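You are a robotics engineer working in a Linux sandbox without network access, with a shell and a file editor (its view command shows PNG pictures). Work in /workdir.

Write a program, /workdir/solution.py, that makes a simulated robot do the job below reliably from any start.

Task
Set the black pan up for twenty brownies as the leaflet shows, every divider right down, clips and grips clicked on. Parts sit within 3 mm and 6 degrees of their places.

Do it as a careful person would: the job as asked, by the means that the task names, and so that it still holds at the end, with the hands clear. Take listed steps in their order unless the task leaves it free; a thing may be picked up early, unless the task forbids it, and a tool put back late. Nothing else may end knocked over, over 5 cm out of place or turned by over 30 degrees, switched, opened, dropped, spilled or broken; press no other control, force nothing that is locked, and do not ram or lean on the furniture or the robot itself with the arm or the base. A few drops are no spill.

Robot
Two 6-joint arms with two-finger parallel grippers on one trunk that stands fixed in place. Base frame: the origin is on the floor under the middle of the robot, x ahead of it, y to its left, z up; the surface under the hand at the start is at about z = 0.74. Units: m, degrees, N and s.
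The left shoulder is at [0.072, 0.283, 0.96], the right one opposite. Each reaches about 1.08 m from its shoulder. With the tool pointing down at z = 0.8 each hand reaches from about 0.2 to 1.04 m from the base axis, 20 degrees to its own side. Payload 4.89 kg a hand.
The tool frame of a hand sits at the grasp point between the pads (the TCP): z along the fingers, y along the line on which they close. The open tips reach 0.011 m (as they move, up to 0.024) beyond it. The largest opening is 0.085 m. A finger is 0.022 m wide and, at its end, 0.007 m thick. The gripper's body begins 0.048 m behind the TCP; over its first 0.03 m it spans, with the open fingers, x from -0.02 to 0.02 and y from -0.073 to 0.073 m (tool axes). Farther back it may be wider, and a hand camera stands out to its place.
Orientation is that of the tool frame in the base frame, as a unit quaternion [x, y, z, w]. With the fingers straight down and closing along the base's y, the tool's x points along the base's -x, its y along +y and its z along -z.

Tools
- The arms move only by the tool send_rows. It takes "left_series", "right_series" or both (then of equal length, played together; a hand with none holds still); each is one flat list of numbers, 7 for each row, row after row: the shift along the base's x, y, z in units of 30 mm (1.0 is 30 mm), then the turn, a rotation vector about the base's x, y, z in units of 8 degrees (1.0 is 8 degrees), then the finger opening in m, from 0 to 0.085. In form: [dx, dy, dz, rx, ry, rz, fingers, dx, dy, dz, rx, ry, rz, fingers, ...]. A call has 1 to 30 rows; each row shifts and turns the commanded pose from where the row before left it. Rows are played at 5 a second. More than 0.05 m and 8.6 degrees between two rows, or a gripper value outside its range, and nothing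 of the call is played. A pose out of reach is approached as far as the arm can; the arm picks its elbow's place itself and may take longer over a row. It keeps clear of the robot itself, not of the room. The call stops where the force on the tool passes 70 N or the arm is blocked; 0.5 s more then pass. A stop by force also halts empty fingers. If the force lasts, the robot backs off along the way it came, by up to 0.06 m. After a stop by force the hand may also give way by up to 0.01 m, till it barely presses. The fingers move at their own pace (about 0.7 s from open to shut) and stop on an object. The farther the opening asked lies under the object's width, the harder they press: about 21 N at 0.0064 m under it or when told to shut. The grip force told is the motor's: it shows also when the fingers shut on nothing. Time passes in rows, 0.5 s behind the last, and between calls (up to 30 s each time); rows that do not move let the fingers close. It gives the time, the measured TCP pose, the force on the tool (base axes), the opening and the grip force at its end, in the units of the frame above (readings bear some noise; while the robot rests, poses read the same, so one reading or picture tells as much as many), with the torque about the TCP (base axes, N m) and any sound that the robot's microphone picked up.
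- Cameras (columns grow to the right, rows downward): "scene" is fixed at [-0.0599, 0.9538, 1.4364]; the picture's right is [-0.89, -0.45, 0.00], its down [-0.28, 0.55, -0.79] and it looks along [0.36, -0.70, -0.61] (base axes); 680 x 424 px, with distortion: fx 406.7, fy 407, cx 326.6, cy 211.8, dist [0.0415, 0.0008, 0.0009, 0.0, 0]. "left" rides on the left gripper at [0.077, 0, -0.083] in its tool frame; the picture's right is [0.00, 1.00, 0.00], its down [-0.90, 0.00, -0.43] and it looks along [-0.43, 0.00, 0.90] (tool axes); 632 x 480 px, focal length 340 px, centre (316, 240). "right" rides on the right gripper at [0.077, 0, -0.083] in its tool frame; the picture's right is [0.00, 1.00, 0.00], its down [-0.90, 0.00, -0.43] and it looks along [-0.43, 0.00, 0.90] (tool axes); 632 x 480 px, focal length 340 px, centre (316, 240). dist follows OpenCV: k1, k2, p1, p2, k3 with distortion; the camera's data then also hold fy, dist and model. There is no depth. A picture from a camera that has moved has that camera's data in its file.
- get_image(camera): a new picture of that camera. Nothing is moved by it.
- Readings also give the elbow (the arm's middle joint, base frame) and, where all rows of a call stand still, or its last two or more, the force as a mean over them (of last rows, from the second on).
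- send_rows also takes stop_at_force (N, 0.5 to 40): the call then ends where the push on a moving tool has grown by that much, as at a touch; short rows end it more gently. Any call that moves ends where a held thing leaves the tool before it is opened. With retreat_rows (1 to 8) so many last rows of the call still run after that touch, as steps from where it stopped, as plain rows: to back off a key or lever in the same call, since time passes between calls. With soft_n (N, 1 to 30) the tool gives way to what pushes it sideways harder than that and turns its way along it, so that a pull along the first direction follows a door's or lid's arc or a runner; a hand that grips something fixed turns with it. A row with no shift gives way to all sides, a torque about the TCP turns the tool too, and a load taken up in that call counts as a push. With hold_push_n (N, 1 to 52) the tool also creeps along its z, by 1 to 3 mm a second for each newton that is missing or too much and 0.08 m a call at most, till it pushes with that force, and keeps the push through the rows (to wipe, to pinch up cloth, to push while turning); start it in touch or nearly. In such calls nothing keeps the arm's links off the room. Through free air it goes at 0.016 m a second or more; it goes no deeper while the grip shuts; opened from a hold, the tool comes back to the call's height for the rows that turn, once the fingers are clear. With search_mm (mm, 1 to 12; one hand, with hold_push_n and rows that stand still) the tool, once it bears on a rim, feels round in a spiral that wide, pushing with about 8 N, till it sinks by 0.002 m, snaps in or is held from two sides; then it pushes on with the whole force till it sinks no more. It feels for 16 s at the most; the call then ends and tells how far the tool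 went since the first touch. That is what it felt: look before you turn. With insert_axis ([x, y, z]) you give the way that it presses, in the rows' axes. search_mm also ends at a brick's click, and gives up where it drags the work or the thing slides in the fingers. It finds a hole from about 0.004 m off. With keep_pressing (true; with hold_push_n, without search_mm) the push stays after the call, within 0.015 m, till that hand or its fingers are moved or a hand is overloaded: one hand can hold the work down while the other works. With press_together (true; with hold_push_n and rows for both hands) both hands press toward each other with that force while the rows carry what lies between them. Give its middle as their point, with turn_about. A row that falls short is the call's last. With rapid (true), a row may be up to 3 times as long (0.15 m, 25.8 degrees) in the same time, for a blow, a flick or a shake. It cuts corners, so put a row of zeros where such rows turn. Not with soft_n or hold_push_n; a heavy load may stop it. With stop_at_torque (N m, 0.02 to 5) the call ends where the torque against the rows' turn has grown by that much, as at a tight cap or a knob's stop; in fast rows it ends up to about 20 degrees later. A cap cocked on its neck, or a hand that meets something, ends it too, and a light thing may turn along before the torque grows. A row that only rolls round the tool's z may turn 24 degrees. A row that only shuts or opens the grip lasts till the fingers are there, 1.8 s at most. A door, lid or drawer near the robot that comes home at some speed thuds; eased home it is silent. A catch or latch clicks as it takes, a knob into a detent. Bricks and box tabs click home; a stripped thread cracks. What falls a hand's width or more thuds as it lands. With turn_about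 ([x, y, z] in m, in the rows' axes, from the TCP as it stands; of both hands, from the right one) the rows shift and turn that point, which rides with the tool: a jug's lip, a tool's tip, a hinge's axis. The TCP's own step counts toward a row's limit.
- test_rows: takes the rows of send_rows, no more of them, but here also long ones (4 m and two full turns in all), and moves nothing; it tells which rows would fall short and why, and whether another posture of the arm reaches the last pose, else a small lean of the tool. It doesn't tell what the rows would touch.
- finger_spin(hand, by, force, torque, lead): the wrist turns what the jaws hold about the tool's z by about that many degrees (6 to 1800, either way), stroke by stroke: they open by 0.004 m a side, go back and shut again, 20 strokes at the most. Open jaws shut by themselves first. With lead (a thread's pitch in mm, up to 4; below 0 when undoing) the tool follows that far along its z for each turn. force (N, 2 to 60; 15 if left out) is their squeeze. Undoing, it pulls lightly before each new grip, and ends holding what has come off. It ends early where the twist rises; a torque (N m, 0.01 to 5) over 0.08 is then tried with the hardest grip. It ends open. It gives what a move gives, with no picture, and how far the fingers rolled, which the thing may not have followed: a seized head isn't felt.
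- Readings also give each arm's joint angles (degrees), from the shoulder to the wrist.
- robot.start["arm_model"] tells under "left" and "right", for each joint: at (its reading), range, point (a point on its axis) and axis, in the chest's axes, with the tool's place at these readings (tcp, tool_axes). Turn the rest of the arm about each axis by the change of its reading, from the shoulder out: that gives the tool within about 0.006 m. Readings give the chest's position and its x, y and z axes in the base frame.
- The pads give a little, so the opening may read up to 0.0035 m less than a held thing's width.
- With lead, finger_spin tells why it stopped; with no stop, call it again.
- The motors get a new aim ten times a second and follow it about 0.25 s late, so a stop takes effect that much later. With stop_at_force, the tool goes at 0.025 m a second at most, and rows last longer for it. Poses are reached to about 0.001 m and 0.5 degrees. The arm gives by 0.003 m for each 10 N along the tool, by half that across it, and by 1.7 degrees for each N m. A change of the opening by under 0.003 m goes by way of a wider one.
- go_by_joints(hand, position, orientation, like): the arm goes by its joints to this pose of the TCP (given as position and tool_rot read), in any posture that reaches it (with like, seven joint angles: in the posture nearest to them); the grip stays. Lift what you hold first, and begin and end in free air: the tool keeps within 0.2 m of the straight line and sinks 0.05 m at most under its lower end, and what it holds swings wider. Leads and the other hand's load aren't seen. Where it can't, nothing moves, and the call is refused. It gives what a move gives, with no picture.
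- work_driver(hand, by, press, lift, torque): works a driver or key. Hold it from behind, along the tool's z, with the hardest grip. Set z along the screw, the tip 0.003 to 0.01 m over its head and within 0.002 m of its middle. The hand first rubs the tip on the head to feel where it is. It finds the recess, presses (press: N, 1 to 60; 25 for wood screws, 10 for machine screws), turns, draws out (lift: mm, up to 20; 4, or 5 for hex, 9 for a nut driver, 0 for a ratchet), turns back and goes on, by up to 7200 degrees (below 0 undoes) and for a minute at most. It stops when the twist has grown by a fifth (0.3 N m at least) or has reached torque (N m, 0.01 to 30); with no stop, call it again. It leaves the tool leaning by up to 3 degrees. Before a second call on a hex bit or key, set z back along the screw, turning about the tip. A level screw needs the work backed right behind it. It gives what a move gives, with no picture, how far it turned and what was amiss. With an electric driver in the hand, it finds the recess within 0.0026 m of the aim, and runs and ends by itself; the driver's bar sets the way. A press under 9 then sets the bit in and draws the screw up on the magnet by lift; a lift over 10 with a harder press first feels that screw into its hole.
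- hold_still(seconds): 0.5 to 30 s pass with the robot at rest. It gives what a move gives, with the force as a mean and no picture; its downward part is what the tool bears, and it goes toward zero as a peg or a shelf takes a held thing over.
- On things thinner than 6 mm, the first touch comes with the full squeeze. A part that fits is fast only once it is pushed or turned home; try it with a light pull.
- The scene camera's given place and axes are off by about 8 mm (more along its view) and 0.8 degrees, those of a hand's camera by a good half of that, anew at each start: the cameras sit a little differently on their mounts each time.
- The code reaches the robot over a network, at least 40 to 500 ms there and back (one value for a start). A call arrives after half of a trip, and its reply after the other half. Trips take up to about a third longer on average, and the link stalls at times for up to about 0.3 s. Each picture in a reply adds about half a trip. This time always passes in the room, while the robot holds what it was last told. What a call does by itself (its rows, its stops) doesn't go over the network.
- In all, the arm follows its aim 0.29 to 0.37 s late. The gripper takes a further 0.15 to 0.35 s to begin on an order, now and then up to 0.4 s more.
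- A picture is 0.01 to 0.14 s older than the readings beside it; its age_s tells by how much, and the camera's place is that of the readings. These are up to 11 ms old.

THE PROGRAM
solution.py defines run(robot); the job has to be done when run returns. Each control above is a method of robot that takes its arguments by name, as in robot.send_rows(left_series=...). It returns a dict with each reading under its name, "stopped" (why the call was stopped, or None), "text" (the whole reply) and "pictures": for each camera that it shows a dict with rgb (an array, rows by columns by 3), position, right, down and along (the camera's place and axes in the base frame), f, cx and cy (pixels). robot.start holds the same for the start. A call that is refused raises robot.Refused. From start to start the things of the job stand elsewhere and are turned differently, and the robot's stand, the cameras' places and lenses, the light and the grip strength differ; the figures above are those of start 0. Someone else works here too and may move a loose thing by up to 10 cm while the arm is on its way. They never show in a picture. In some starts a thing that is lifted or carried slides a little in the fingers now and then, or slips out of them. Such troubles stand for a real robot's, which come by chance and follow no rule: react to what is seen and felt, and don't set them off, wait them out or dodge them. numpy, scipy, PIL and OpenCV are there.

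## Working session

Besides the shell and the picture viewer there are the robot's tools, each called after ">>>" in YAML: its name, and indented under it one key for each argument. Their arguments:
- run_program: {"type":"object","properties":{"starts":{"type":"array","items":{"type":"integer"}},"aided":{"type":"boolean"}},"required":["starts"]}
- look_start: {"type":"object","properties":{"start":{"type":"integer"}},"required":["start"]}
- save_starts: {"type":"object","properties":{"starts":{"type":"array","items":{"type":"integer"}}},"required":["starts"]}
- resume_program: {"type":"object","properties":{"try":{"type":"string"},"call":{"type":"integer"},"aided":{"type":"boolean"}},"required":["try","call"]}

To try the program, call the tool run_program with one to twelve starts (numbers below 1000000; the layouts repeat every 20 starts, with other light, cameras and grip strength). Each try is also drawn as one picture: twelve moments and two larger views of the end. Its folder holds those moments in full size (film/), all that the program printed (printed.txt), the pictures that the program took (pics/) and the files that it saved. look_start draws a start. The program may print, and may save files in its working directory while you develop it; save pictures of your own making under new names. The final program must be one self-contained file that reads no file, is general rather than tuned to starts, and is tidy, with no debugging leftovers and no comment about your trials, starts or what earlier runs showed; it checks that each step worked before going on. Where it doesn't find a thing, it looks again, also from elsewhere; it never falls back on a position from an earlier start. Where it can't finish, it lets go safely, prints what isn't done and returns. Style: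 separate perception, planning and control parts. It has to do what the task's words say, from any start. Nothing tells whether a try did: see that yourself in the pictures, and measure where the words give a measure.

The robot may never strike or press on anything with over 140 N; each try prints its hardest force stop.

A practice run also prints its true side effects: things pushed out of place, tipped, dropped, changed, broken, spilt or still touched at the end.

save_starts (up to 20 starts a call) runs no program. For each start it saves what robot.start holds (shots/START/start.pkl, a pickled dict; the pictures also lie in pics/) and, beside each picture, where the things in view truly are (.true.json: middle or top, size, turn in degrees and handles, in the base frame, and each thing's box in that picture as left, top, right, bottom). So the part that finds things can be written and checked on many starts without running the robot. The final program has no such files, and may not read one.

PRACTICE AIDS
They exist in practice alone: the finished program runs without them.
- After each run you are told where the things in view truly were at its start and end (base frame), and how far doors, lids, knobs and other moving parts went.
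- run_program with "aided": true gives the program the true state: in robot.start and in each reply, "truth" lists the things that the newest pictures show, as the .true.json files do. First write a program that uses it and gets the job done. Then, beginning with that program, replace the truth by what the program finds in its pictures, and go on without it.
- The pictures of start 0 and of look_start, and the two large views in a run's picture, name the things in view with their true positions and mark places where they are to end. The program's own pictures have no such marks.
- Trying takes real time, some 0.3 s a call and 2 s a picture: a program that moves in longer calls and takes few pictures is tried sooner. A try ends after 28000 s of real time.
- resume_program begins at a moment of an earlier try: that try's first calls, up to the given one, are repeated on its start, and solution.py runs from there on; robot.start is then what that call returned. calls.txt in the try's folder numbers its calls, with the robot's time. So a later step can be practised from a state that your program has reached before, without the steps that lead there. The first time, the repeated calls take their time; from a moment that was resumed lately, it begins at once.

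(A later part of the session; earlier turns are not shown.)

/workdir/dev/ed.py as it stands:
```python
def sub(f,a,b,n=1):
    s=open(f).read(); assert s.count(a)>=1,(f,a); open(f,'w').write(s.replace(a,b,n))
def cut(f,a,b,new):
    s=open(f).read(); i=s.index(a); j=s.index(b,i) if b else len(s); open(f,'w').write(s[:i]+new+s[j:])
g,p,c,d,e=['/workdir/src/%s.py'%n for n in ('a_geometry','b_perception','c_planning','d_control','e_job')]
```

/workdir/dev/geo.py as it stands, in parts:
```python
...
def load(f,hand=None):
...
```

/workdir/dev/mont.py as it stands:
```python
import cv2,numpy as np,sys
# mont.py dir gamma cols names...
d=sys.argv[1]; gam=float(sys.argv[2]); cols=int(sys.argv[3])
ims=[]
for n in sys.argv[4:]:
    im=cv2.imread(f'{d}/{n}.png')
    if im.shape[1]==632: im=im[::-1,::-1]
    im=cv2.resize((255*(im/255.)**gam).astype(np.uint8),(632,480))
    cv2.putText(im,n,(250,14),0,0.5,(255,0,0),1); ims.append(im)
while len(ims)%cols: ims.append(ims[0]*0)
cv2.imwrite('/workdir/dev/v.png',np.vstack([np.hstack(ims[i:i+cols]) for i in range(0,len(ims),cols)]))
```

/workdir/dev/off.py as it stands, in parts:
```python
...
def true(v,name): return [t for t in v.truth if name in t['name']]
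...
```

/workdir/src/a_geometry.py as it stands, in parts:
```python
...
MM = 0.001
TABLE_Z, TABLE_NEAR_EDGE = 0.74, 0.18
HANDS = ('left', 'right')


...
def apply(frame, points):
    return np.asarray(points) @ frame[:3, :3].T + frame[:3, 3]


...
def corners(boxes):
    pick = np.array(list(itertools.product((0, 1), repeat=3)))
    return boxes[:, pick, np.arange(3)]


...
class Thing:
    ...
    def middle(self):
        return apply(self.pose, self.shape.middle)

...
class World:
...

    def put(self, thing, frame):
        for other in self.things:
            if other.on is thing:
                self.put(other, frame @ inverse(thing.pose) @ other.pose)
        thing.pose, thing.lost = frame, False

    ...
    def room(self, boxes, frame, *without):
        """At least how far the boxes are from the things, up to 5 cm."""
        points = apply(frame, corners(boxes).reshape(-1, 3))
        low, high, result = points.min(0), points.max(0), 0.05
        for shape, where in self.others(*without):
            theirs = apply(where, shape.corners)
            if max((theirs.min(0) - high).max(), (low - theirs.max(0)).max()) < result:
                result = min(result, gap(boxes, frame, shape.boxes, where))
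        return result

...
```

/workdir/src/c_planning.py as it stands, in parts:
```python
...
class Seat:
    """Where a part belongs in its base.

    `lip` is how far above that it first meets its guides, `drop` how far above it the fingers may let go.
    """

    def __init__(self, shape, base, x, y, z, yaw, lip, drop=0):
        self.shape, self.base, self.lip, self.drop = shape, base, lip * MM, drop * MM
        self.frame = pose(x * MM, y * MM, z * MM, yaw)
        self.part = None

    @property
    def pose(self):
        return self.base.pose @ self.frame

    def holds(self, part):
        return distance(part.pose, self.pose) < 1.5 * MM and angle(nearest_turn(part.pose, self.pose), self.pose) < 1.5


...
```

View /workdir/runs/051_start609/film/05_492s.png

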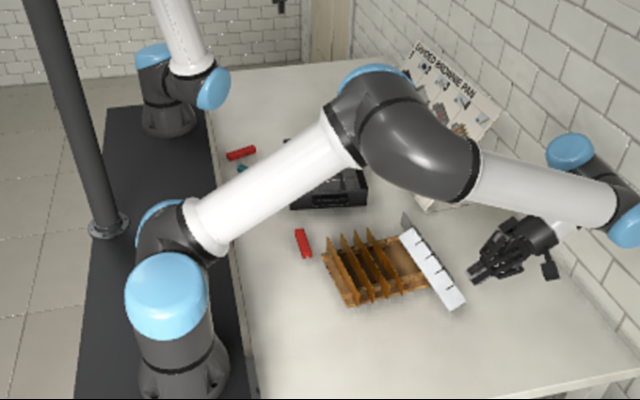

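```bash
cd /workdir; grep -n -i -B12 -A6 "outside" runs/051_start609/log.txt | cut -c1-260 | head -120; ls; ls shots | head -30
```

```text
141- 431.8    pic 40 right
142- 434.2    pic 41 right
143- 437.6    pic 42 right
144- 440.9    pic 43 right
145- 440.9   correct holder True 0.88/708 [ 0.   0.2 -0.  -0.   0.   0.1] err [ 0.1 -0.2 -0. ] yaw -0.1 tilt 0.0/0
146- 440.9   spot long divider True 0.98/1081 0.98/1081 err [-1.  -0.4  0.7] yaw -0.2 tilt 58.2/61 14s pics [38, 39, 40, 41, 42, 43] index 4 (0.12, True) [ 580.  -254.4  771.7]
147- 463.9    pic 44 left
148- 463.9   correct pan True 0.99/218 [ 0.  0. -0. -0.  0. -0.] err [-0.3 -0.3  2.3] yaw -0.4 tilt 0.0/0
149- 463.9   correct insert True 0.99/222 [-0. -0.  0.  0. -0.  0.] err [ 0.4 -0.6 -0. ] yaw -0.2 tilt 0.0/0
150- 463.9 == fill long divider [0. 0. 3.]
151- 463.9   choices 40 24 0.5s
152- 468.1  pick right long divider [ 580.  -254.4  771.7] roll 0 at [-92.  -0.  44.] open 20 att [ -6.   57.9  -2.8 -81.5]
153: 472.9     STOPPED right stopped in row 14 (right hand): the arm was blocked (hand on something outside); the commanded pose is now the measured one
154- 472.9 SETBACK in move the right hand fell short of its goal
155: 475.0     STOPPED right stopped in row 3 (right hand): the arm was blocked (hand on something outside); the commanded pose is now the measured one
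156- 475.0 SETBACK in move the right hand fell short of its goal
157- 483.7    pic 45 left
158- 483.7   correct pan True 0.99/214 [-0.2  0.3 -0.  -0.   0.  -0. ] err [-0.6 -0.4  2.3] yaw -0.5 tilt 0.0/0
159- 483.7   correct insert True 0.99/224 [ 0.   0.1  0.   0.  -0.  -0. ] err [ 0.3 -0.8 -0. ] yaw -0.3 tilt 0.0/0
160- 483.7 == fill long divider [0. 0. 3.]
161- 483.7   choices 40 24 0.3s
162- 487.9  pick right long divider [ 580.  -254.4  771.7] roll 0 at [-92.   0.  44.] open 20 att [-6.  57.9 -2.8 98.5]
163- 492.1     STOPPED right stopped in row 15 (right hand): the force on the tool passed its limit at 70 N (the readings are from after the stop); the commanded pose is now the measured one
164- 493.8     STOPPED right stopped in row 1 (right hand): the arm was blocked; the commanded pose is now the measured one
165- 493.8 SETBACK in move the right hand fell short of its goal
166: 496.0     STOPPED right stopped in row 3 (right hand): the arm was blocked (hand on something outside); the commanded pose is now the measured one
167- 496.0 SETBACK in move the right hand fell short of its goal
168- 503.9    pic 46 left
169- 503.9   correct pan True 0.99/216 [ 0.2 -0.2 -0.  -0.   0.  -0. ] err [-0.4 -0.2  2.3] yaw -0.5 tilt 0.0/0
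170- 503.9   correct insert True 1.00/226 [ 0.  -0.1  0.   0.  -0.   0. ] err [ 0.4 -0.6 -0. ] yaw -0.3 tilt 0.0/0
171- 503.9 == fill long divider [0. 0. 3.]
172- 503.9   choices 40 24 0.2s
dev
pics
runs
shots
solution.py
src
start0
0
1
10
11
12
13
14
15
16
17
18
19
2
3
4
5
6
7
8
9
```

```bash
cd /workdir; ls shots/0 shots/0/pics; python3 - <<'E'
import json,glob
for s in range(20):
    seen={}
    for f in glob.glob(f'shots/{s}/pics/*.true.json'):
        d=json.load(open(f))
        items=d if isinstance(d,list) else d.get('things',d)
        for t in items: seen[t['name']]=t
    if s==0: print(list(seen)); print([ (k,v) for k,v in seen.items() if 'leaf' in k or 'table' in k])
    l=[v for k,v in seen.items() if 'leaf' in k]
    def m(v): return v.get('middle') or v.get('top')
    print(s,[(m(v),v.get('turn')) for v in l], 'max x of others %.3f'%max(m(v)[0] for k,v in seen.items() if 'leaf' not in k and 'table' not in k), 'y range %.2f %.2f'%(min(m(v)[1] for v in seen.values()),max(m(v)[1] for v in seen.values())))
E
```

```text
shots/0:
pics
start.pkl

shots/0/pics:
000_left.json
000_left.png
000_left.true.json
000_right.json
000_right.png
000_right.true.json
000_scene.json
000_scene.png
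000_scene.true.json
['square-cornered baking pan', 'lifting insert', 'long divider', 'short divider', 'rim clip', 'handle grip', 'leaflet', 'strip holder']
[('leaflet', {'name': 'leaflet', 'centre': [0.736, 0.079, 0.873], 'size': [0.42, 0.193, 0.265], 'yaw': -92.0, 'tilt': 0, 'foot_top_z': [0.74, 1.005], 'box': [0, 180, 279, 480]})]Traceback (most recent call last):
  File "<stdin>", line 11, in <module>
  File "<stdin>", line 11, in <genexpr>
TypeError: 'NoneType' object is not subscriptable
```

```bash
cd /workdir; python3 - <<'E'
import cv2,numpy as np
ims=[cv2.resize(cv2.imread(f'shots/{s}/pics/000_scene.png'),(400,250)) for s in range(20)]
cv2.imwrite('dev/v.png',np.vstack([np.hstack(ims[i:i+4]) for i in range(0,20,4)]))
E
```

```text
(no output)
```

View /workdir/dev/v.png

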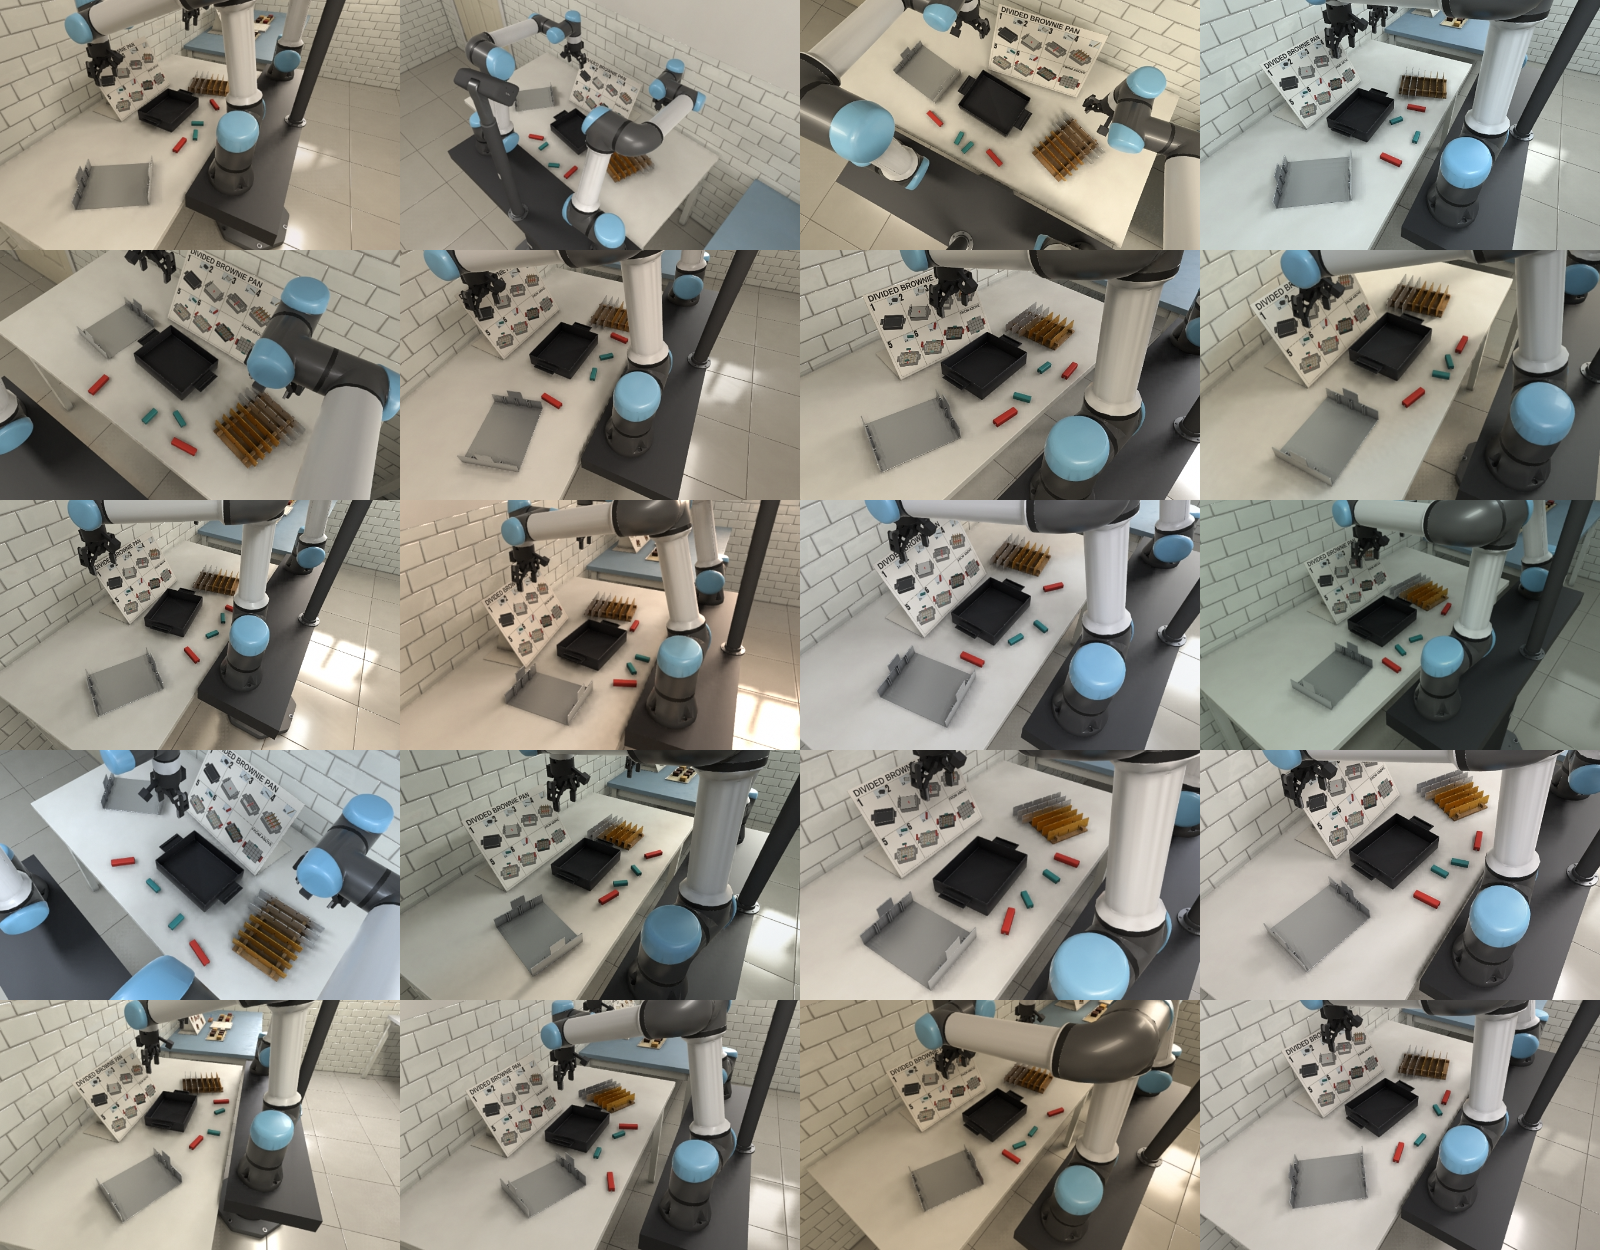

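```bash
cd /workdir; python3 - <<'E'
import json,glob,cv2,numpy as np
ims=[]
for s in range(20):
    seen={}
    for f in glob.glob(f'shots/{s}/pics/*.true.json'):
        d=json.load(open(f))
        items=d if isinstance(d,list) else d.get('things',d)
        for t in items: seen[t['name']]=t
    l=seen.get('leaflet')
    print(s,l['centre'],l['yaw'],'max x others %.3f'%max(v['centre'][0] for k,v in seen.items() if k!='leaflet'))
    c=json.load(open(f'shots/{s}/pics/000_scene.json'))
    if s==0: print(c)
    im=cv2.imread(f'shots/{s}/pics/000_scene.png')
    R=np.array([c['right'],c['down'],c['along']]); p=np.array(c['position'])
    K=np.array([[c['f'],0,c['cx']],[0,c.get('fy',c['f']),c['cy']],[0,0,1.]])
    for x,col in ((0.85,(0,0,255)),(0.9,(0,255,0)),(0.95,(255,0,0))):
        P=np.array([[x,y,0.74] for y in np.arange(-0.6,1.0,0.02)])
        L=(P-p)@R.T
        px=cv2.projectPoints(L,np.zeros(3),np.zeros(3),K,np.array(c.get('dist',[0]*5),float))[0][:,0]
        for q in px: cv2.circle(im,tuple(np.rint(q).astype(int)),1,col,-1)
    ims.append(cv2.resize(im,(640,400)))
sel=[1,4,9,12,13,16]
cv2.imwrite('dev/v.png',np.vstack([np.hstack([ims[j] for j in sel[i:i+3]]) for i in range(0,6,3)]))
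E
```

```text
0 [0.736, 0.079, 0.873] -92.0 max x others 0.501
{'position': [-0.0599, 0.9538, 1.4364], 'right': [-0.8909, -0.4542, 0.0], 'down': [-0.2789, 0.547, -0.7893], 'along': [0.3585, -0.7032, -0.614], 'f': 406.7, 'cx': 326.6, 'cy': 211.8, 'fy': 407.0, 'dist': [0.0415, 0.0008, 0.0009, 0.0, 0], 'model': 'radial', 'age_s': 0.087}
1 [0.734, 0.206, 0.873] -87.0 max x others 0.596
2 [0.732, 0.064, 0.873] -82.0 max x others 0.526
3 [0.803, 0.126, 0.873] -90.0 max x others 0.543
4 [0.848, 0.118, 0.873] -90.0 max x others 0.653
5 [0.744, 0.053, 0.873] -95.0 max x others 0.449
6 [0.792, 0.21, 0.873] -96.0 max x others 0.654
7 [0.79, 0.207, 0.873] -93.0 max x others 0.689
8 [0.723, 0.181, 0.873] -89.0 max x others 0.519
9 [0.737, 0.163, 0.873] -86.0 max x others 0.592
10 [0.737, 0.237, 0.873] -87.0 max x others 0.681
11 [0.773, 0.089, 0.873] -87.0 max x others 0.618
12 [0.81, 0.185, 0.873] -94.0 max x others 0.672
13 [0.784, 0.136, 0.873] -92.0 max x others 0.631
14 [0.795, 0.083, 0.873] -91.0 max x others 0.555
15 [0.725, 0.105, 0.873] -90.0 max x others 0.525
16 [0.723, 0.124, 0.873] -96.0 max x others 0.496
17 [0.839, 0.137, 0.873] -94.0 max x others 0.648
18 [0.831, 0.218, 0.873] -96.0 max x others 0.682
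19 [0.724, 0.125, 0.873] -95.0 max x others 0.544
```

View /workdir/dev/v.png

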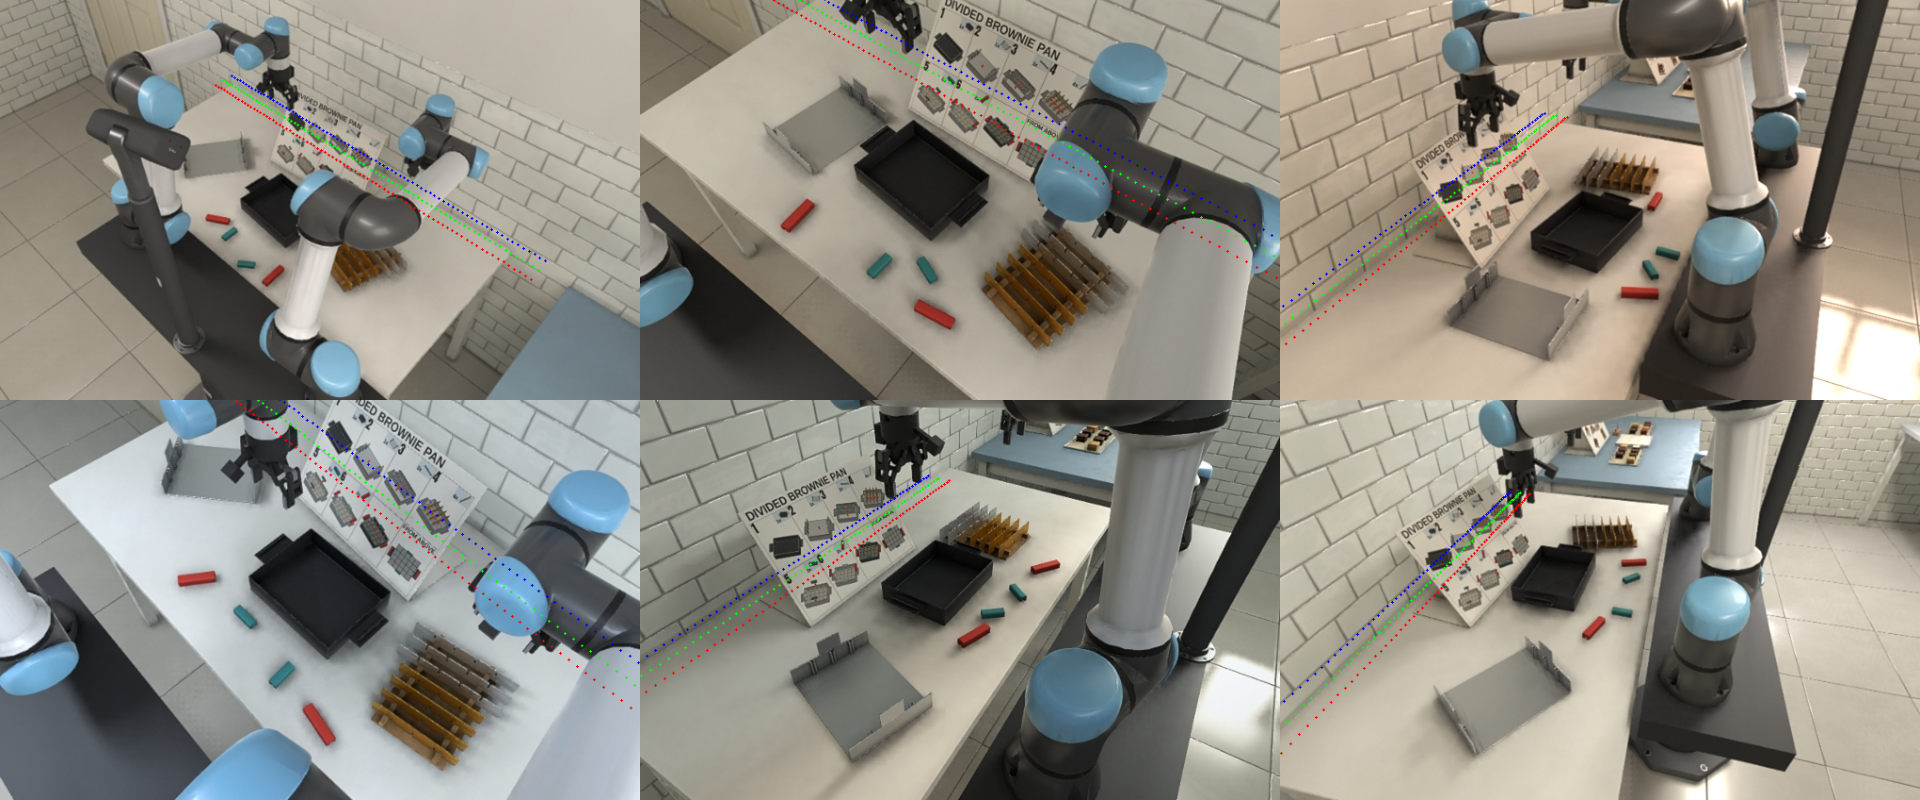

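```bash
cd /workdir; python3 - <<'E'
exec(open('/workdir/dev/ed.py').read())
sub(g,"TABLE_Z, TABLE_NEAR_EDGE = 0.74, 0.18\n","TABLE_Z, TABLE_NEAR_EDGE = 0.74, 0.18\nFREE_BEHIND_LEAFLET = 0.125\n")
sub(g,'''    def put(self, thing, frame):''','''    @property
    def wall(self):
        """How far ahead a hand may go: the leaflet stands with its back to a wall."""
        return self.leaflet.middle[0] + FREE_BEHIND_LEAFLET if self.leaflet.known else np.inf

    def put(self, thing, frame):''')
sub(g,'''        """At least how far the boxes are from the things, up to 5 cm."""
        points = apply(frame, corners(boxes).reshape(-1, 3))
        low, high, result = points.min(0), points.max(0), 0.05
''','''        """At least how far the boxes are from the things and the wall, up to 5 cm."""
        points = apply(frame, corners(boxes).reshape(-1, 3))
        low, high = points.min(0), points.max(0)
        result = min(0.05, self.wall - high[0])
''')
E
grep -n "DROP\|SETBACK\|spot\|== fill\|pick \|hand\|load\|press\|way_round" runs/051_start605/log.txt | cut -c1-230 | head -90; tail -30 runs/051_start605/printed.txt; ls runs/051_start605 | grep -v "pkl\|png"
```

```text
11:  59.0   spot holder True 0.68/170 0.68/170 err [-2.9 -0.1 -0. ] yaw 0.7 tilt 0.0/0 13s pics [1, 2] index 1 (0.55,) [ 326.1 -203.1  751. ]
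12:  59.0   spot insert True 0.90/241 0.90/241 err [ 0.2  0.1 -0. ] yaw -0.0 tilt 0.0/0 15s pics [1, 2] index 2 (0.55,) [449.2 552.1 780. ]
13:  59.0   spot rim clip True 0.99/131 0.99/131 err [-0.9 -0.   0. ] yaw 0.5 tilt 0.0/0 4s pics [1, 2] index 10 (0.55,) [273.1  77.  748. ]
14:  59.0   spot handle grip True 1.00/124 1.00/174 err [-1.5 -0.5 -0. ] yaw -0.2 tilt 0.0/0 4s pics [1, 2] index 11 (0.55,) [264.5 -59.5 749. ]
15:  59.0   spot rim clip True 0.98/185 0.98/185 err [-0.7 -0.5  0. ] yaw 0.5 tilt 0.0/0 1s pics [1, 2] index 12 (0.55,) [282.3 192.5 748. ]
16:  59.0   spot handle grip True 1.00/174 1.00/174 err [-1.  -0.3  0. ] yaw 0.2 tilt 0.0/0 1s pics [1, 2] index 13 (0.55,) [370.  377.7 749. ]
21:  94.7 == fill insert [0. 0. 7.]
23: 101.0  pick left insert [449.2 552.1 780. ] roll 0 at [117.5   0.   70. ] open 21 att [ -0.   -0.   52.2 -38.2]
49: 196.5 == fill long divider [ 0. 46.  3.]
51: 202.0  pick right long divider [ 427.2 -198.3  768. ] roll 0 at [-0.  0. 44.] open 20 att [ 0.  -0.  12.9 79.5]
60: 222.6 DROP long divider share 0.07 [ 428.6 -197.7  877.6]
61: 222.6 SETBACK in fill injected drop
70: 251.8   spot long divider True 0.89/817 0.89/840 err [-1.4  0.5 -1. ] yaw -0.5 tilt 2.3/0 14s pics [19, 20, 21, 22, 23, 24] index 3 (0.12, True) [ 426.6 -198.5  767. ]
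74: 279.9 == fill long divider [ 0. 46.  3.]
76: 285.3  pick right long divider [ 426.6 -198.5  767. ] roll 0 at [-0.  0. 44.] open 20 att [ 0.2 -2.3 13.2 79.4]
95: 355.7   press True
100: 360.1 == fill long divider [0. 0. 3.]
102: 360.1  pick right long divider [ 394.3 -199.9  768. ] roll 0 at [-0.  0. 44.] open 20 att [ 0.  -0.  13.8 78.6]
111: 383.2 DROP long divider share 0.27 [ 407.1 -125.5  878.2]
112: 383.2 SETBACK in fill injected drop
121: 412.5   spot long divider True 0.88/975 0.86/964 err [-1.  -0.2  0.8] yaw 0.4 tilt 175.0/5 20s pics [32, 33, 34, 35, 36, 37] index 4 (0.12, True) [ 395.  -200.2  768.8]
125: 435.6 == fill long divider [0. 0. 3.]
127: 441.9  pick right long divider [ 395.  -200.2  768.8] roll 180 at [-34.   -0.   -0.8] open 20 att [-30.1   3.3  24.5  69.3]
132: 459.4  hand_over [53.3  0.   9.8 80.2] [-66.8  -0.   -6.1 -83.9] at [12.   0.  40.8]
150: 552.1   press True
155: 556.5 == fill long divider [  0. -46.   3.]
157: 562.1  pick right long divider [ 361.2 -201.4  768. ] roll 0 at [-0.  0. 44.] open 20 att [ 0.  -0.  14.9 77.6]
166: 587.2 DROP long divider share 0.02 [ 358.  -201.   859.8]
167: 587.2 SETBACK in fill injected drop
176: 616.6   spot long divider True 0.92/751 0.92/750 err [ 0.5  0.3 -1.2] yaw -0.5 tilt 2.4/0 13s pics [45, 46, 47, 48, 49, 50] index 5 (0.12, True) [ 359.5 -200.7  766.8]
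180: 639.5 == fill long divider [  0. -46.   3.]
182: 645.0  pick right long divider [ 359.5 -200.7  766.8] roll 0 at [-0.  0. 44.] open 20 att [-0.   2.4 14.6 78. ]
201: 712.1   press True
206: 716.6 == fill short divider [-69.   0.   3.]
208: 716.6  pick right short divider [ 325.8 -202.8  768. ] roll 0 at [-0.   0.  46.5] open 20 att [ 0.   0.  16.3 76.3]
217: 740.8 DROP short divider share 0.54 [404.  -31.1 877.6]
218: 740.8 SETBACK in fill injected drop
227: 761.7   spot short divider True 0.62/943 0.62/944  10s pics [58, 59, 60, 61, 62] index 6 (0.12, True) [ 383.7 -124.3  760.9]
231: 783.9 == fill short divider [-69.   0.   3.]
233: 789.6  pick right short divider [ 383.7 -124.3  760.9] roll 270 at [-66.3  23.7  20. ] open 58 att [   8.1  -20.7   21.6 -151.1]
239: 808.6  hand_over [45.9 -6.  10.7 -6.2] [-35.8   5.8 -16.9 -20.3] at [-6.2  0.  45.7]
252: 882.3   press False
254: 882.3 SETBACK in lose the short divider is not where it was
262: 903.2   spot short divider True 0.88/706 0.87/706 err [ 0.9 -0.   2.7] yaw -0.4 tilt 0.3/0 9s pics [67, 68, 69, 70, 71] index 6 (0.12, True) [441.9  56.  791.7]
266: 915.8 == fill short divider [-69.   0.   3.]
268: 915.8  pick left short divider [441.9  56.  791.7] roll 0 at [ 0.  -0.  46.5] open 20 att [  0.3   0.  -29.1  25.7]
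282: 971.2   press False
284: 971.2 SETBACK in lose the short divider is not where it was
293: 996.8   spot short divider True 0.89/772 0.89/773 err [ 0.9 -0.4  1.7] yaw -0.3 tilt 2.2/0 15s pics [76, 77, 78, 79, 80, 81] index 6 (0.12, True) [441.9  55.6 790.7]
297:1011.0 == fill short divider [-69.   0.   3.]
299:1011.0  pick left short divider [441.9  55.6 790.7] roll 0 at [ 0.  -0.  46.5] open 20 att [  2.2  -0.  -30.   26.7]
313:1066.4   press False
315:1066.4 SETBACK in lose the short divider is not where it was
323:1087.7   spot short divider True 0.87/632 0.81/646 err [-1.6 -0.5  2.4] yaw 0.4 tilt 0.6/0 7s pics [86, 87, 88, 89, 90] index 6 (0.12, True) [440.4  56.5 791.4]
327:1099.0 == fill short divider [-69.   0.   3.]
329:1099.0  pick left short divider [440.4  56.5 791.4] roll 0 at [ 0.  -0.  46.5] open 20 att [  0.6   0.2 -29.2  25.5]
343:1154.2   press False
345:1154.2 SETBACK in lose the short divider is not where it was
354:1180.6   spot short divider True 0.83/771 0.83/780 err [ 0.2 -0.1  2.6] yaw -0.2 tilt 1.0/0 12s pics [95, 96, 97, 98, 99, 100] index 6 (0.12, True) [442.2  55.9 791.6]
358:1194.4 == fill short divider [-69.   0.   3.]
360:1194.4  pick left short divider [442.2  55.9 791.6] roll 0 at [ 0.  -0.  46.5] open 20 att [  1.    0.2 -29.3  26.1]
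374:1246.6   press False
376:1246.6 SETBACK in lose the short divider is not where it was
385:1272.7   spot short divider True 0.84/713 0.84/714 err [-1.5 -0.1  2.5] yaw -0.3 tilt 1.0/0 13s pics [105, 106, 107, 108, 109, 110] index 6 (0.12, True) [440.5  55.9 791.5]
389:1287.0 == fill short divider [-69.   0.   3.]
391:1287.0  pick left short divider [440.5  55.9 791.5] roll 0 at [ 0.  -0.  46.5] open 20 att [  0.9   0.1 -29.4  26.1]
405:1340.8   press False
407:1340.8 SETBACK in lose the short divider is not where it was
415:1361.9   spot short divider True 0.88/652 0.87/649 err [ 0.1 -0.2  2.6] yaw -0.5 tilt 0.6/0 6s pics [115, 116, 117, 118, 119] index 6 (0.12, True) [442.1  56.8 791.6]
419:1373.5 == fill short divider [-69.   0.   3.]
421:1373.5  pick left short divider [442.1  56.8 791.6] roll 0 at [ 0.  -0.  46.5] open 20 att [  0.5   0.3 -29.   25.4]
435:1432.4   press False
437:1432.4 SETBACK in lose the short divider is not where it was
446:1458.4   spot short divider True 0.85/757 0.85/754 err [ 0.7 -0.1  2.4] yaw -0.2 tilt 1.2/0 8s pics [124, 125, 126, 127, 128, 129] index 6 (0.12, True) [441.7  55.9 791.4]
450:1472.4 == fill short divider [-69.   0.   3.]
452:1472.4  pick left short divider [441.7  55.9 791.4] roll 0 at [ 0.  -0.  46.5] open 20 att [  1.2  -0.2 -29.5  26.3]
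466:1530.2   press False
468:1530.2 SETBACK in lose the short divider is not where it was
476:1551.6   spot short divider True 0.84/595 0.79/624 err [-1.1 -0.3  2.5] yaw -0.2 tilt 0.7/0 10s pics [134, 135, 136, 137, 138] index 6 (0.12, True) [440.9  56.7 791.5]
480:1562.9 == fill short divider [-69.   0.   3.]
482:1562.9  pick left short divider [440.9  56.7 791.5] roll 0 at [ 0.  -0.  46.5] open 20 att [  0.7   0.2 -29.1  26. ]
496:1615.5   press False
498:1615.5 SETBACK in lose the short divider is not where it was
506:1636.5   spot short divider True 0.87/654 0.84/659 err [0.4 0.1 2.7] yaw 0.4 tilt 0.5/0 7s pics [143, 144, 145, 146, 147] index 6 (0.12, True) [442.4  57.1 791.7]
510:1648.8 == fill short divider [-69.   0.   3.]
512:1648.8  pick left short divider [442.4  57.1 791.7] roll 0 at [ 0.  -0.  46.5] open 20 att [  0.5   0.2 -28.9  25.3]
526:1704.9   press False
528:1704.9 SETBACK in lose the short divider is not where it was
537:1730.7   spot short divider True 0.90/765 0.89/766 err [-1.2 -0.3  1.6] yaw -0.2 tilt 2.3/0 8s pics [152, 153, 154, 155, 156, 157] index 6 (0.12, True) [440.8  55.7 790.6]
541:1744.5 == fill short divider [-69.   0.   3.]
Setback: injected drop
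Setback: injected drop
Setback: injected drop
Setback: injected drop
Setback: the short divider is not where it was
Setback: the short divider is not where it was
Setback: the short divider is not where it was
Setback: the short divider is not where it was
Setback: the short divider is not where it was
Setback: the short divider is not where it was
Setback: the short divider is not where it was
Setback: the short divider is not where it was
Setback: the short divider is not where it was
Setback: the short divider is not where it was
Setback: the short divider is not where it was
False
calls.txt
film
log.txt
pics
printed.txt
solution.py
```

```bash
cd /workdir; sed -n 127,150p runs/051_start605/log.txt | cut -c1-200; python3 dev/mont.py runs/051_start605 0.8 3 032 033 034 035 036 037; cat dev/mk.sh; ls dev
```

```text
 441.9  pick right long divider [ 395.  -200.2  768.8] roll 180 at [-34.   -0.   -0.8] open 20 att [-30.1   3.3  24.5  69.3]
 452.5     settle 4.5s [-0.7 -0.5 -1.  -0.3  0.  -0. ]
 455.3     feel 5 False [ 0.7  0.8  1.   0.3 -0.  -0.1] [0.1, 0.8, 0.4] [0.0, -0.01, -0.02]
 457.1   held True 0.0021 36.0 [-0.7  0.  -1.   0.   0.  -0. ] [2.1, 0.1, 0.6]
 459.4     feel 15 False [-0.8  0.2 -0.4  0.   0.  -0.2] [-0.3, 0.6, -0.5] [0.0, 0.02, 0.0]
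 459.4  hand_over [53.3  0.   9.8 80.2] [-66.8  -0.   -6.1 -83.9] at [12.   0.  40.8]
 478.0     settle 3.1s [-0.5  0.   0.5  0.1  0.  -0.2]
 480.8     feel 5 False [-0.  -0.3 -0.   0.   0.2  0.2] [0.2, 0.8, -0.8] [-0.01, 0.0, -0.02]
 482.7   held True 0.0022 35.6 [ 0.   0.   0.   0.  -0.2  0. ] [0.7, 0.3, 0.3]
 501.1    pic 39 right
 504.9    pic 40 right
 511.2   inspect 0.81/321 0.81/321 [-0.7  0.   0.7  0.   0.5  0. ] err [-0.7  0.3  0.5] yaw 0.0 tilt 0.2/180
 517.7    pic 41 left
 517.7   confirm pan 1.00/161 err [-0.5  0.3  2.3] yaw -0.4 tilt 0.0/0
 521.8     settle 4.1s [ 0.4  0.5  0.1 -0.1 -0.   0.1]
 524.8     feel 2 False [ 0.4 -0.3 -0.2  0.   0.1 -0. ] [0.2, 0.1, -0.5] [0.03, 0.02, 0.0]
 528.1     feel 2.2 True [-3.   0.6 -1.4  0.  -0.1 -0. ] [0.3, 0.1, 0.2] [0.0, 0.0, 0.0]
 530.4     feel 3 False [ 0.4  0.5 -0.2  0.1 -0.   0. ] [-0.7, 0.6, -0.3] [0.0, -0.01, -0.01]
 535.4     feel 4 True [ 2.1  0.1 -4.   0.1  0.3 -0.1] [-0.6, 0.0, 1.7] [-0.01, 0.0, 0.01]
 535.4   lean_in True [-2.9  0.   0.6 -0.1  0.3  0.1] 
 537.3     feel 5 False [-0.2  0.2  0.6  0.1  0.3  0.1] [0.7, 0.0, 0.5] [-0.05, -0.01, 0.01]
 538.7     feel 5 False [ 0.2 -0.1 -0.3 -0.1 -0.2 -0. ] [0.2, -0.1, -0.2] [0.04, 0.0, 0.0]
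 550.7     feel 6 True [ 0.6 -0.3 -3.8  0.1 -0.1 -0. ] [-0.8, 0.3, 1.2] [0.01, 0.0, 0.02]
 552.1   press True
#!/bin/bash
# mk.sh [debug [experiment.py]]
cd /workdir; cat src/*.py > solution.py
[ -n "$1" ] && cat dev/debug.py >> solution.py
[ -n "$2" ] && cat $2 >> solution.py
python3 -c "import ast;ast.parse(open('solution.py').read())" && wc -l solution.py
P.pkl
P1.pkl
P2.pkl
P3.pkl
an.py
cal.pkl
chk.py
cmp.py
crop.py
cur.py
debug.py
e1.py
e10.py
e2.py
e3.py
e4.py
e5.py
e6.py
e7.py
e8.py
e9.py
ed.py
g1.py
g2.py
g3.py
g4.py
geo.py
keep.py
lay.py
lib0.py
lib1.py
lv.py
m0.png
m12.png
m18.png
m6.png
mk.sh
mkx.py
mont.py
mont2.py
off.py
p0.py
r1.py
r2.py
r3.py
r4.py
reg.py
rp.py
s.sh
slides.py
sol_035.py
sol_043.py
sol_045.py
sol_final_backup.py
src_034
src_045
src_v1
t1.py
t10.py
t11.py
t12.py
t2.py
t20.py
t21.py
t22.py
t23.py
t24.py
t25.py
t3.py
t4.py
t5.py
t6.py
t7.py
t8.py
t9.py
tol.py
tol2.py
u1.py
u2.py
v.png
v1.png
v2.png
w509.pkl
x_509.py
x_drag.py
x_drop.py
x_drop2.py
x_flat.py
x_flip.py
x_ho.py
x_inner.py
x_ins.py
x_log.py
x_sag.py
x_sing.py
x_slide.py
```

View /workdir/dev/v.png

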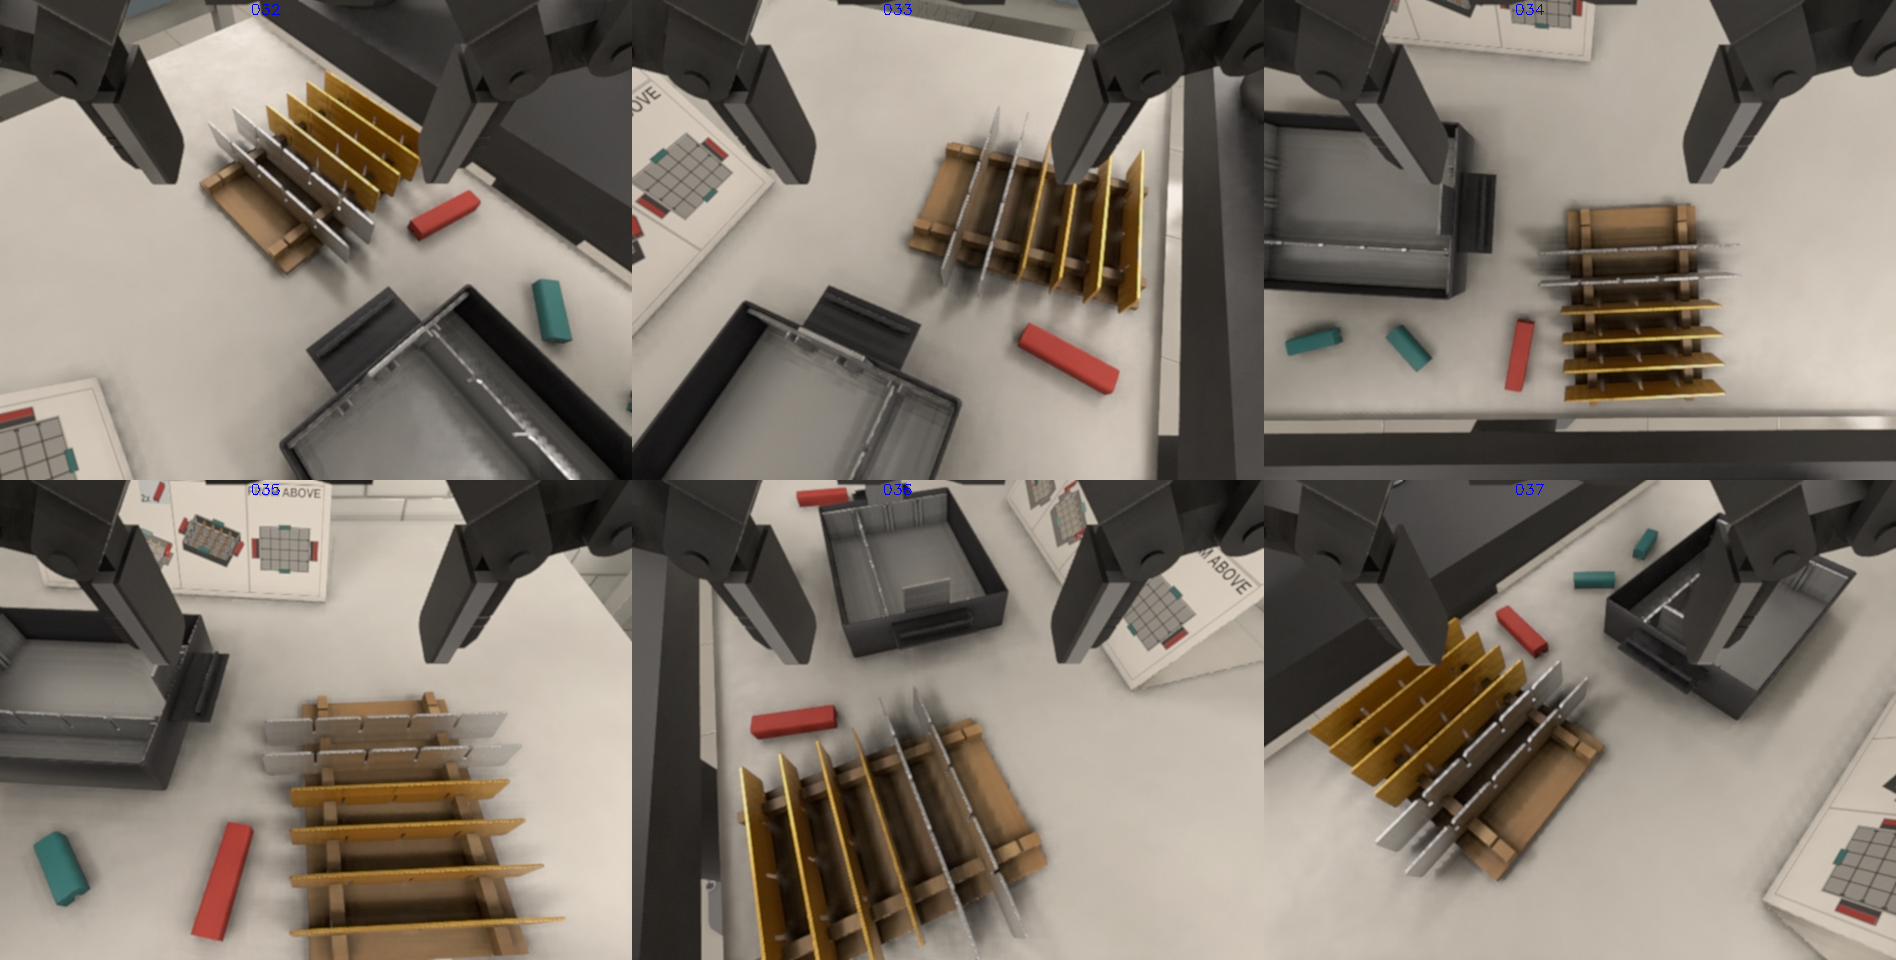

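```bash
cd /workdir; cat dev/debug.py | head -120; nproc; grep -l "spot long\|spot short" runs/*/log.txt | wc -l; grep -h "spot long\|spot short" runs/*/log.txt | grep -c "pics"; grep -h " inspect " runs/*/log.txt | wc -l
```

```text
# ---- development harness (not part of the program) ----
import pickle as _pk, traceback as _tb, time as _time
np.set_printoptions(precision=1, suppress=True, linewidth=220)
_LOG = open('log.txt', 'w'); _N = [0]; _J = [None]; _TRUTH = {}
def log(*a):
    print('%6.1f' % _J[0].arms['left'].readings['t'], *a, file=_LOG); _LOG.flush()
def _e(T):
    u = untwist(T); return np.r_[u[:3] * 1000, np.degrees(u[3:])]
_KEY = {'pan': 'baking pan', 'insert': 'insert', 'holder': 'holder'}
def _true(thing):
    L = [t for t in _J[0].arms['left'].readings.get('truth') or [] if _KEY.get(thing.shape.name, thing.shape.name) in t['name']]
    if not L or thing.pose is None: return ''
    t = min(L, key=lambda t: np.linalg.norm(t['centre'] - thing.middle))
    return 'err %s yaw %.1f tilt %.1f/%s' % ((thing.middle - t['centre']) * 1000, wrap(heading(thing.pose) - t['yaw'], 90), tilt(thing.pose), t['tilt'])
_look = Arm.look
def look(self):
    get = self.robot.get_image; keep = {}
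    reply = get(camera=self.hand); self.readings.update(reply); p = reply['pictures'][self.hand]
    other = (self.other.pose, gripper_boxes(self.other.opening))
    v = View(self.camera, p, self.pose[:3, 3], self.opening, other)
    _N[0] += 1; v.n = _N[0]
    ok, png = cv2.imencode('.png', p['rgb'][..., ::-1]); open('%03d.png' % _N[0], 'wb').write(png.tobytes())
    _pk.dump(dict(pic={k: x for k, x in p.items() if k != 'rgb'}, hand=self.hand, tcp=self.pose[:3, 3], opening=self.opening, other=other, truth=reply.get('truth'),
                  mount=self.camera.mount, white=self.camera.white, t=self.readings['t'],
                  world=[(t.shape.name, t.pose, t.lost, self.world.things.index(t.on) if t.on else None) for t in self.world.things]), open('%03d.pkl' % _N[0], 'wb'))
    log('   pic', _N[0], self.hand)
    return v
Arm.look = look
def _wrap(cls, name, before=None, after=None):
    f = getattr(cls, name)
    def g(self, *a, **k):
        s = before(self, *a, **k) if before else None
        try: r = f(self, *a, **k)
        except Setback as e:
            if not getattr(e, 'seen', 0): log('SETBACK in', name, e); e.seen = 1
            raise
        if after: after(self, s, r, *a, **k)
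        return r
    setattr(cls, name, g)
_FITS = []
_fit0 = fit
def fit(*a, **k):
    r = _fit0(*a, **k); _FITS.append(r); return r
def _sup(): return ' '.join('%.2f/%d' % (f.support, f.count) for f in sorted(_FITS, key=lambda f: -f.support)[:2])
def _clear(self, *a, **k): _FITS.clear()
def _b_refit(self, views, thing, *a, **k): _FITS.clear(); return thing.pose.copy()
_wrap(Lookout, 'correct', _b_refit, lambda self, s, r, views, thing, *a, **k: log('  correct', thing.shape.name, r, _sup(), _e(inverse(s) @ thing.pose), _true(thing)))
_wrap(Lookout, 'confirm', _clear, lambda self, s, r, views, thing: log('  confirm', thing.shape.name, _sup(), _true(thing)))
_wrap(Lookout, 'spot', lambda self, *a, **k: (_FITS.clear(), _time.time())[1], lambda self, s, r, views, thing, *a, **k: log('  spot', thing.shape.name, r, _sup(), _true(thing), '%.0fs' % (_time.time() - s), 'pics', [v.n for v in views], 'index', self.world.things.index(thing), a[1:], thing.pose is not None and thing.middle * 1000))
_wrap(Lookout, 'lose', lambda self, thing: log('  lose', thing.shape.name, _sup(), _true(thing)))
_wrap(Lookout, 'find', lambda self, thing: log(' find', thing.shape.name))
_wrap(Lookout, 'correct_load', lambda self, v, arm: (_FITS.clear(), arm.load.pose.copy())[1], lambda self, s, r, v, arm: (self.world.put(arm.load.part, arm.pose @ arm.load.pose), log('  inspect', _sup(), _e(inverse(s) @ arm.load.pose), _true(arm.load.part))))
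_wrap(Job, 'fill', lambda self, seat: log('== fill', seat.shape.name, seat.frame[:3, 3] * 1000))
_wrap(Job, 'check_all', lambda self: log('== check'))
_wrap(Job, 'put_down', lambda self, arm: (log(' put_down', arm.hand), arm.load.part)[1], lambda self, s, r, arm: log('  down at', s.middle * 1000))
_wrap(Job, 'hand_over', lambda self, arm, frame, g: log(' hand_over', attitude(arm.hand, arm.load.tool_at(frame)), attitude(arm.other.hand, frame @ g.frame), 'at', g.frame[:3, 3] * 1000))
_wrap(Job, 'pick', lambda self, arm, part, g, *a, **k: log(' pick', arm.hand, part.shape.name, part.middle * 1000, 'roll', g.roll, 'at', g.frame[:3, 3] * 1000, 'open %.0f' % (g.opening * 1000), 'att', attitude(arm.hand, part.pose @ g.frame)))
_wrap(Arm, 'grasp', None, lambda self, s, r, part, g: log('  held', r is not None, self.opening, self.readings[self.hand + '_finger_force'], r and _e(r.pose @ g.frame), self.readings[self.hand + '_wrist_force']))
for _m in ('lean_in', 'slot_in', 'click_on'):
    _wrap(Job, _m, None, lambda self, s, r, arm, seat, home, *a, _m=_m: log(' ', _m, r, _e(inverse(home) @ arm.pose @ arm.load.pose), arm.sounds[-60:]))
_wrap(Job, 'press_down', None, lambda self, s, r, arm, home, *a: log('  press', r))
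_pc = pick_choices
def pick_choices(world, part):
    t = _time.time(); r = _pc(world, part); log('  choices', len(r), sum(c[2].fit_for_work for c in r), '%.1fs' % (_time.time() - t)); return r
_wrap(Arm, 'feel', None, lambda self, s, r, goal, force, *a, **k: log('    feel', force, r, _e(inverse(goal) @ self.pose), self.readings[self.hand + '_wrist_force'], self.readings[self.hand + '_ft_torque']))
_wrap(Arm, 'settle', lambda self, goal: self.readings['t'], lambda self, s, r, goal: log('    settle %.1fs' % (self.readings['t'] - s), _e(inverse(goal) @ self.pose)))
_wrap(Arm, 'move', None, None)
for _m in ('push', 'drag'): _wrap(Arm, _m, lambda self, start, shift, _m=_m: log('  NUDGE', _m, self.hand, start[:3, 3] * 1000, attitude(self.hand, start), shift * 1000))
_wrap(Job, 'nudge', lambda self, part: log(' nudge', part.shape.name, part.middle * 1000, 'tilt %.0f' % tilt(part.pose)))
_send0 = Arm._send
def _send(self, rows, **k):
    r = _send0(self, rows, **k)
    if r and 'stop_at_force' not in k: log('    STOPPED', self.hand, self.readings['stopped'])
    return r
Arm._send = _send
_wrap(Arm, 'reaches', None, lambda self, s, r, *g: r or log('    no reach', self.hand, g[-1][:3, 3] * 1000, attitude(self.hand, g[-1])))
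def run(robot):
    _J[0] = job = Job(robot)
    try: job.run() if 'experiment' not in globals() else experiment(job, robot)
    except Exception: print(_tb.format_exc()[-900:]); log(_tb.format_exc())
    import resource; log('RSS', resource.getrusage(resource.RUSAGE_SELF).ru_maxrss // 1024, 'CPU %.0f' % _time.process_time())
_wrap(Job, 'gauge', lambda self, arm, *a: arm.load.pose.copy(), lambda self, s, r, arm, *a: log('  gauge', _e(inverse(s) @ arm.load.pose)[2], arm.opening))
2
33
334
125
```

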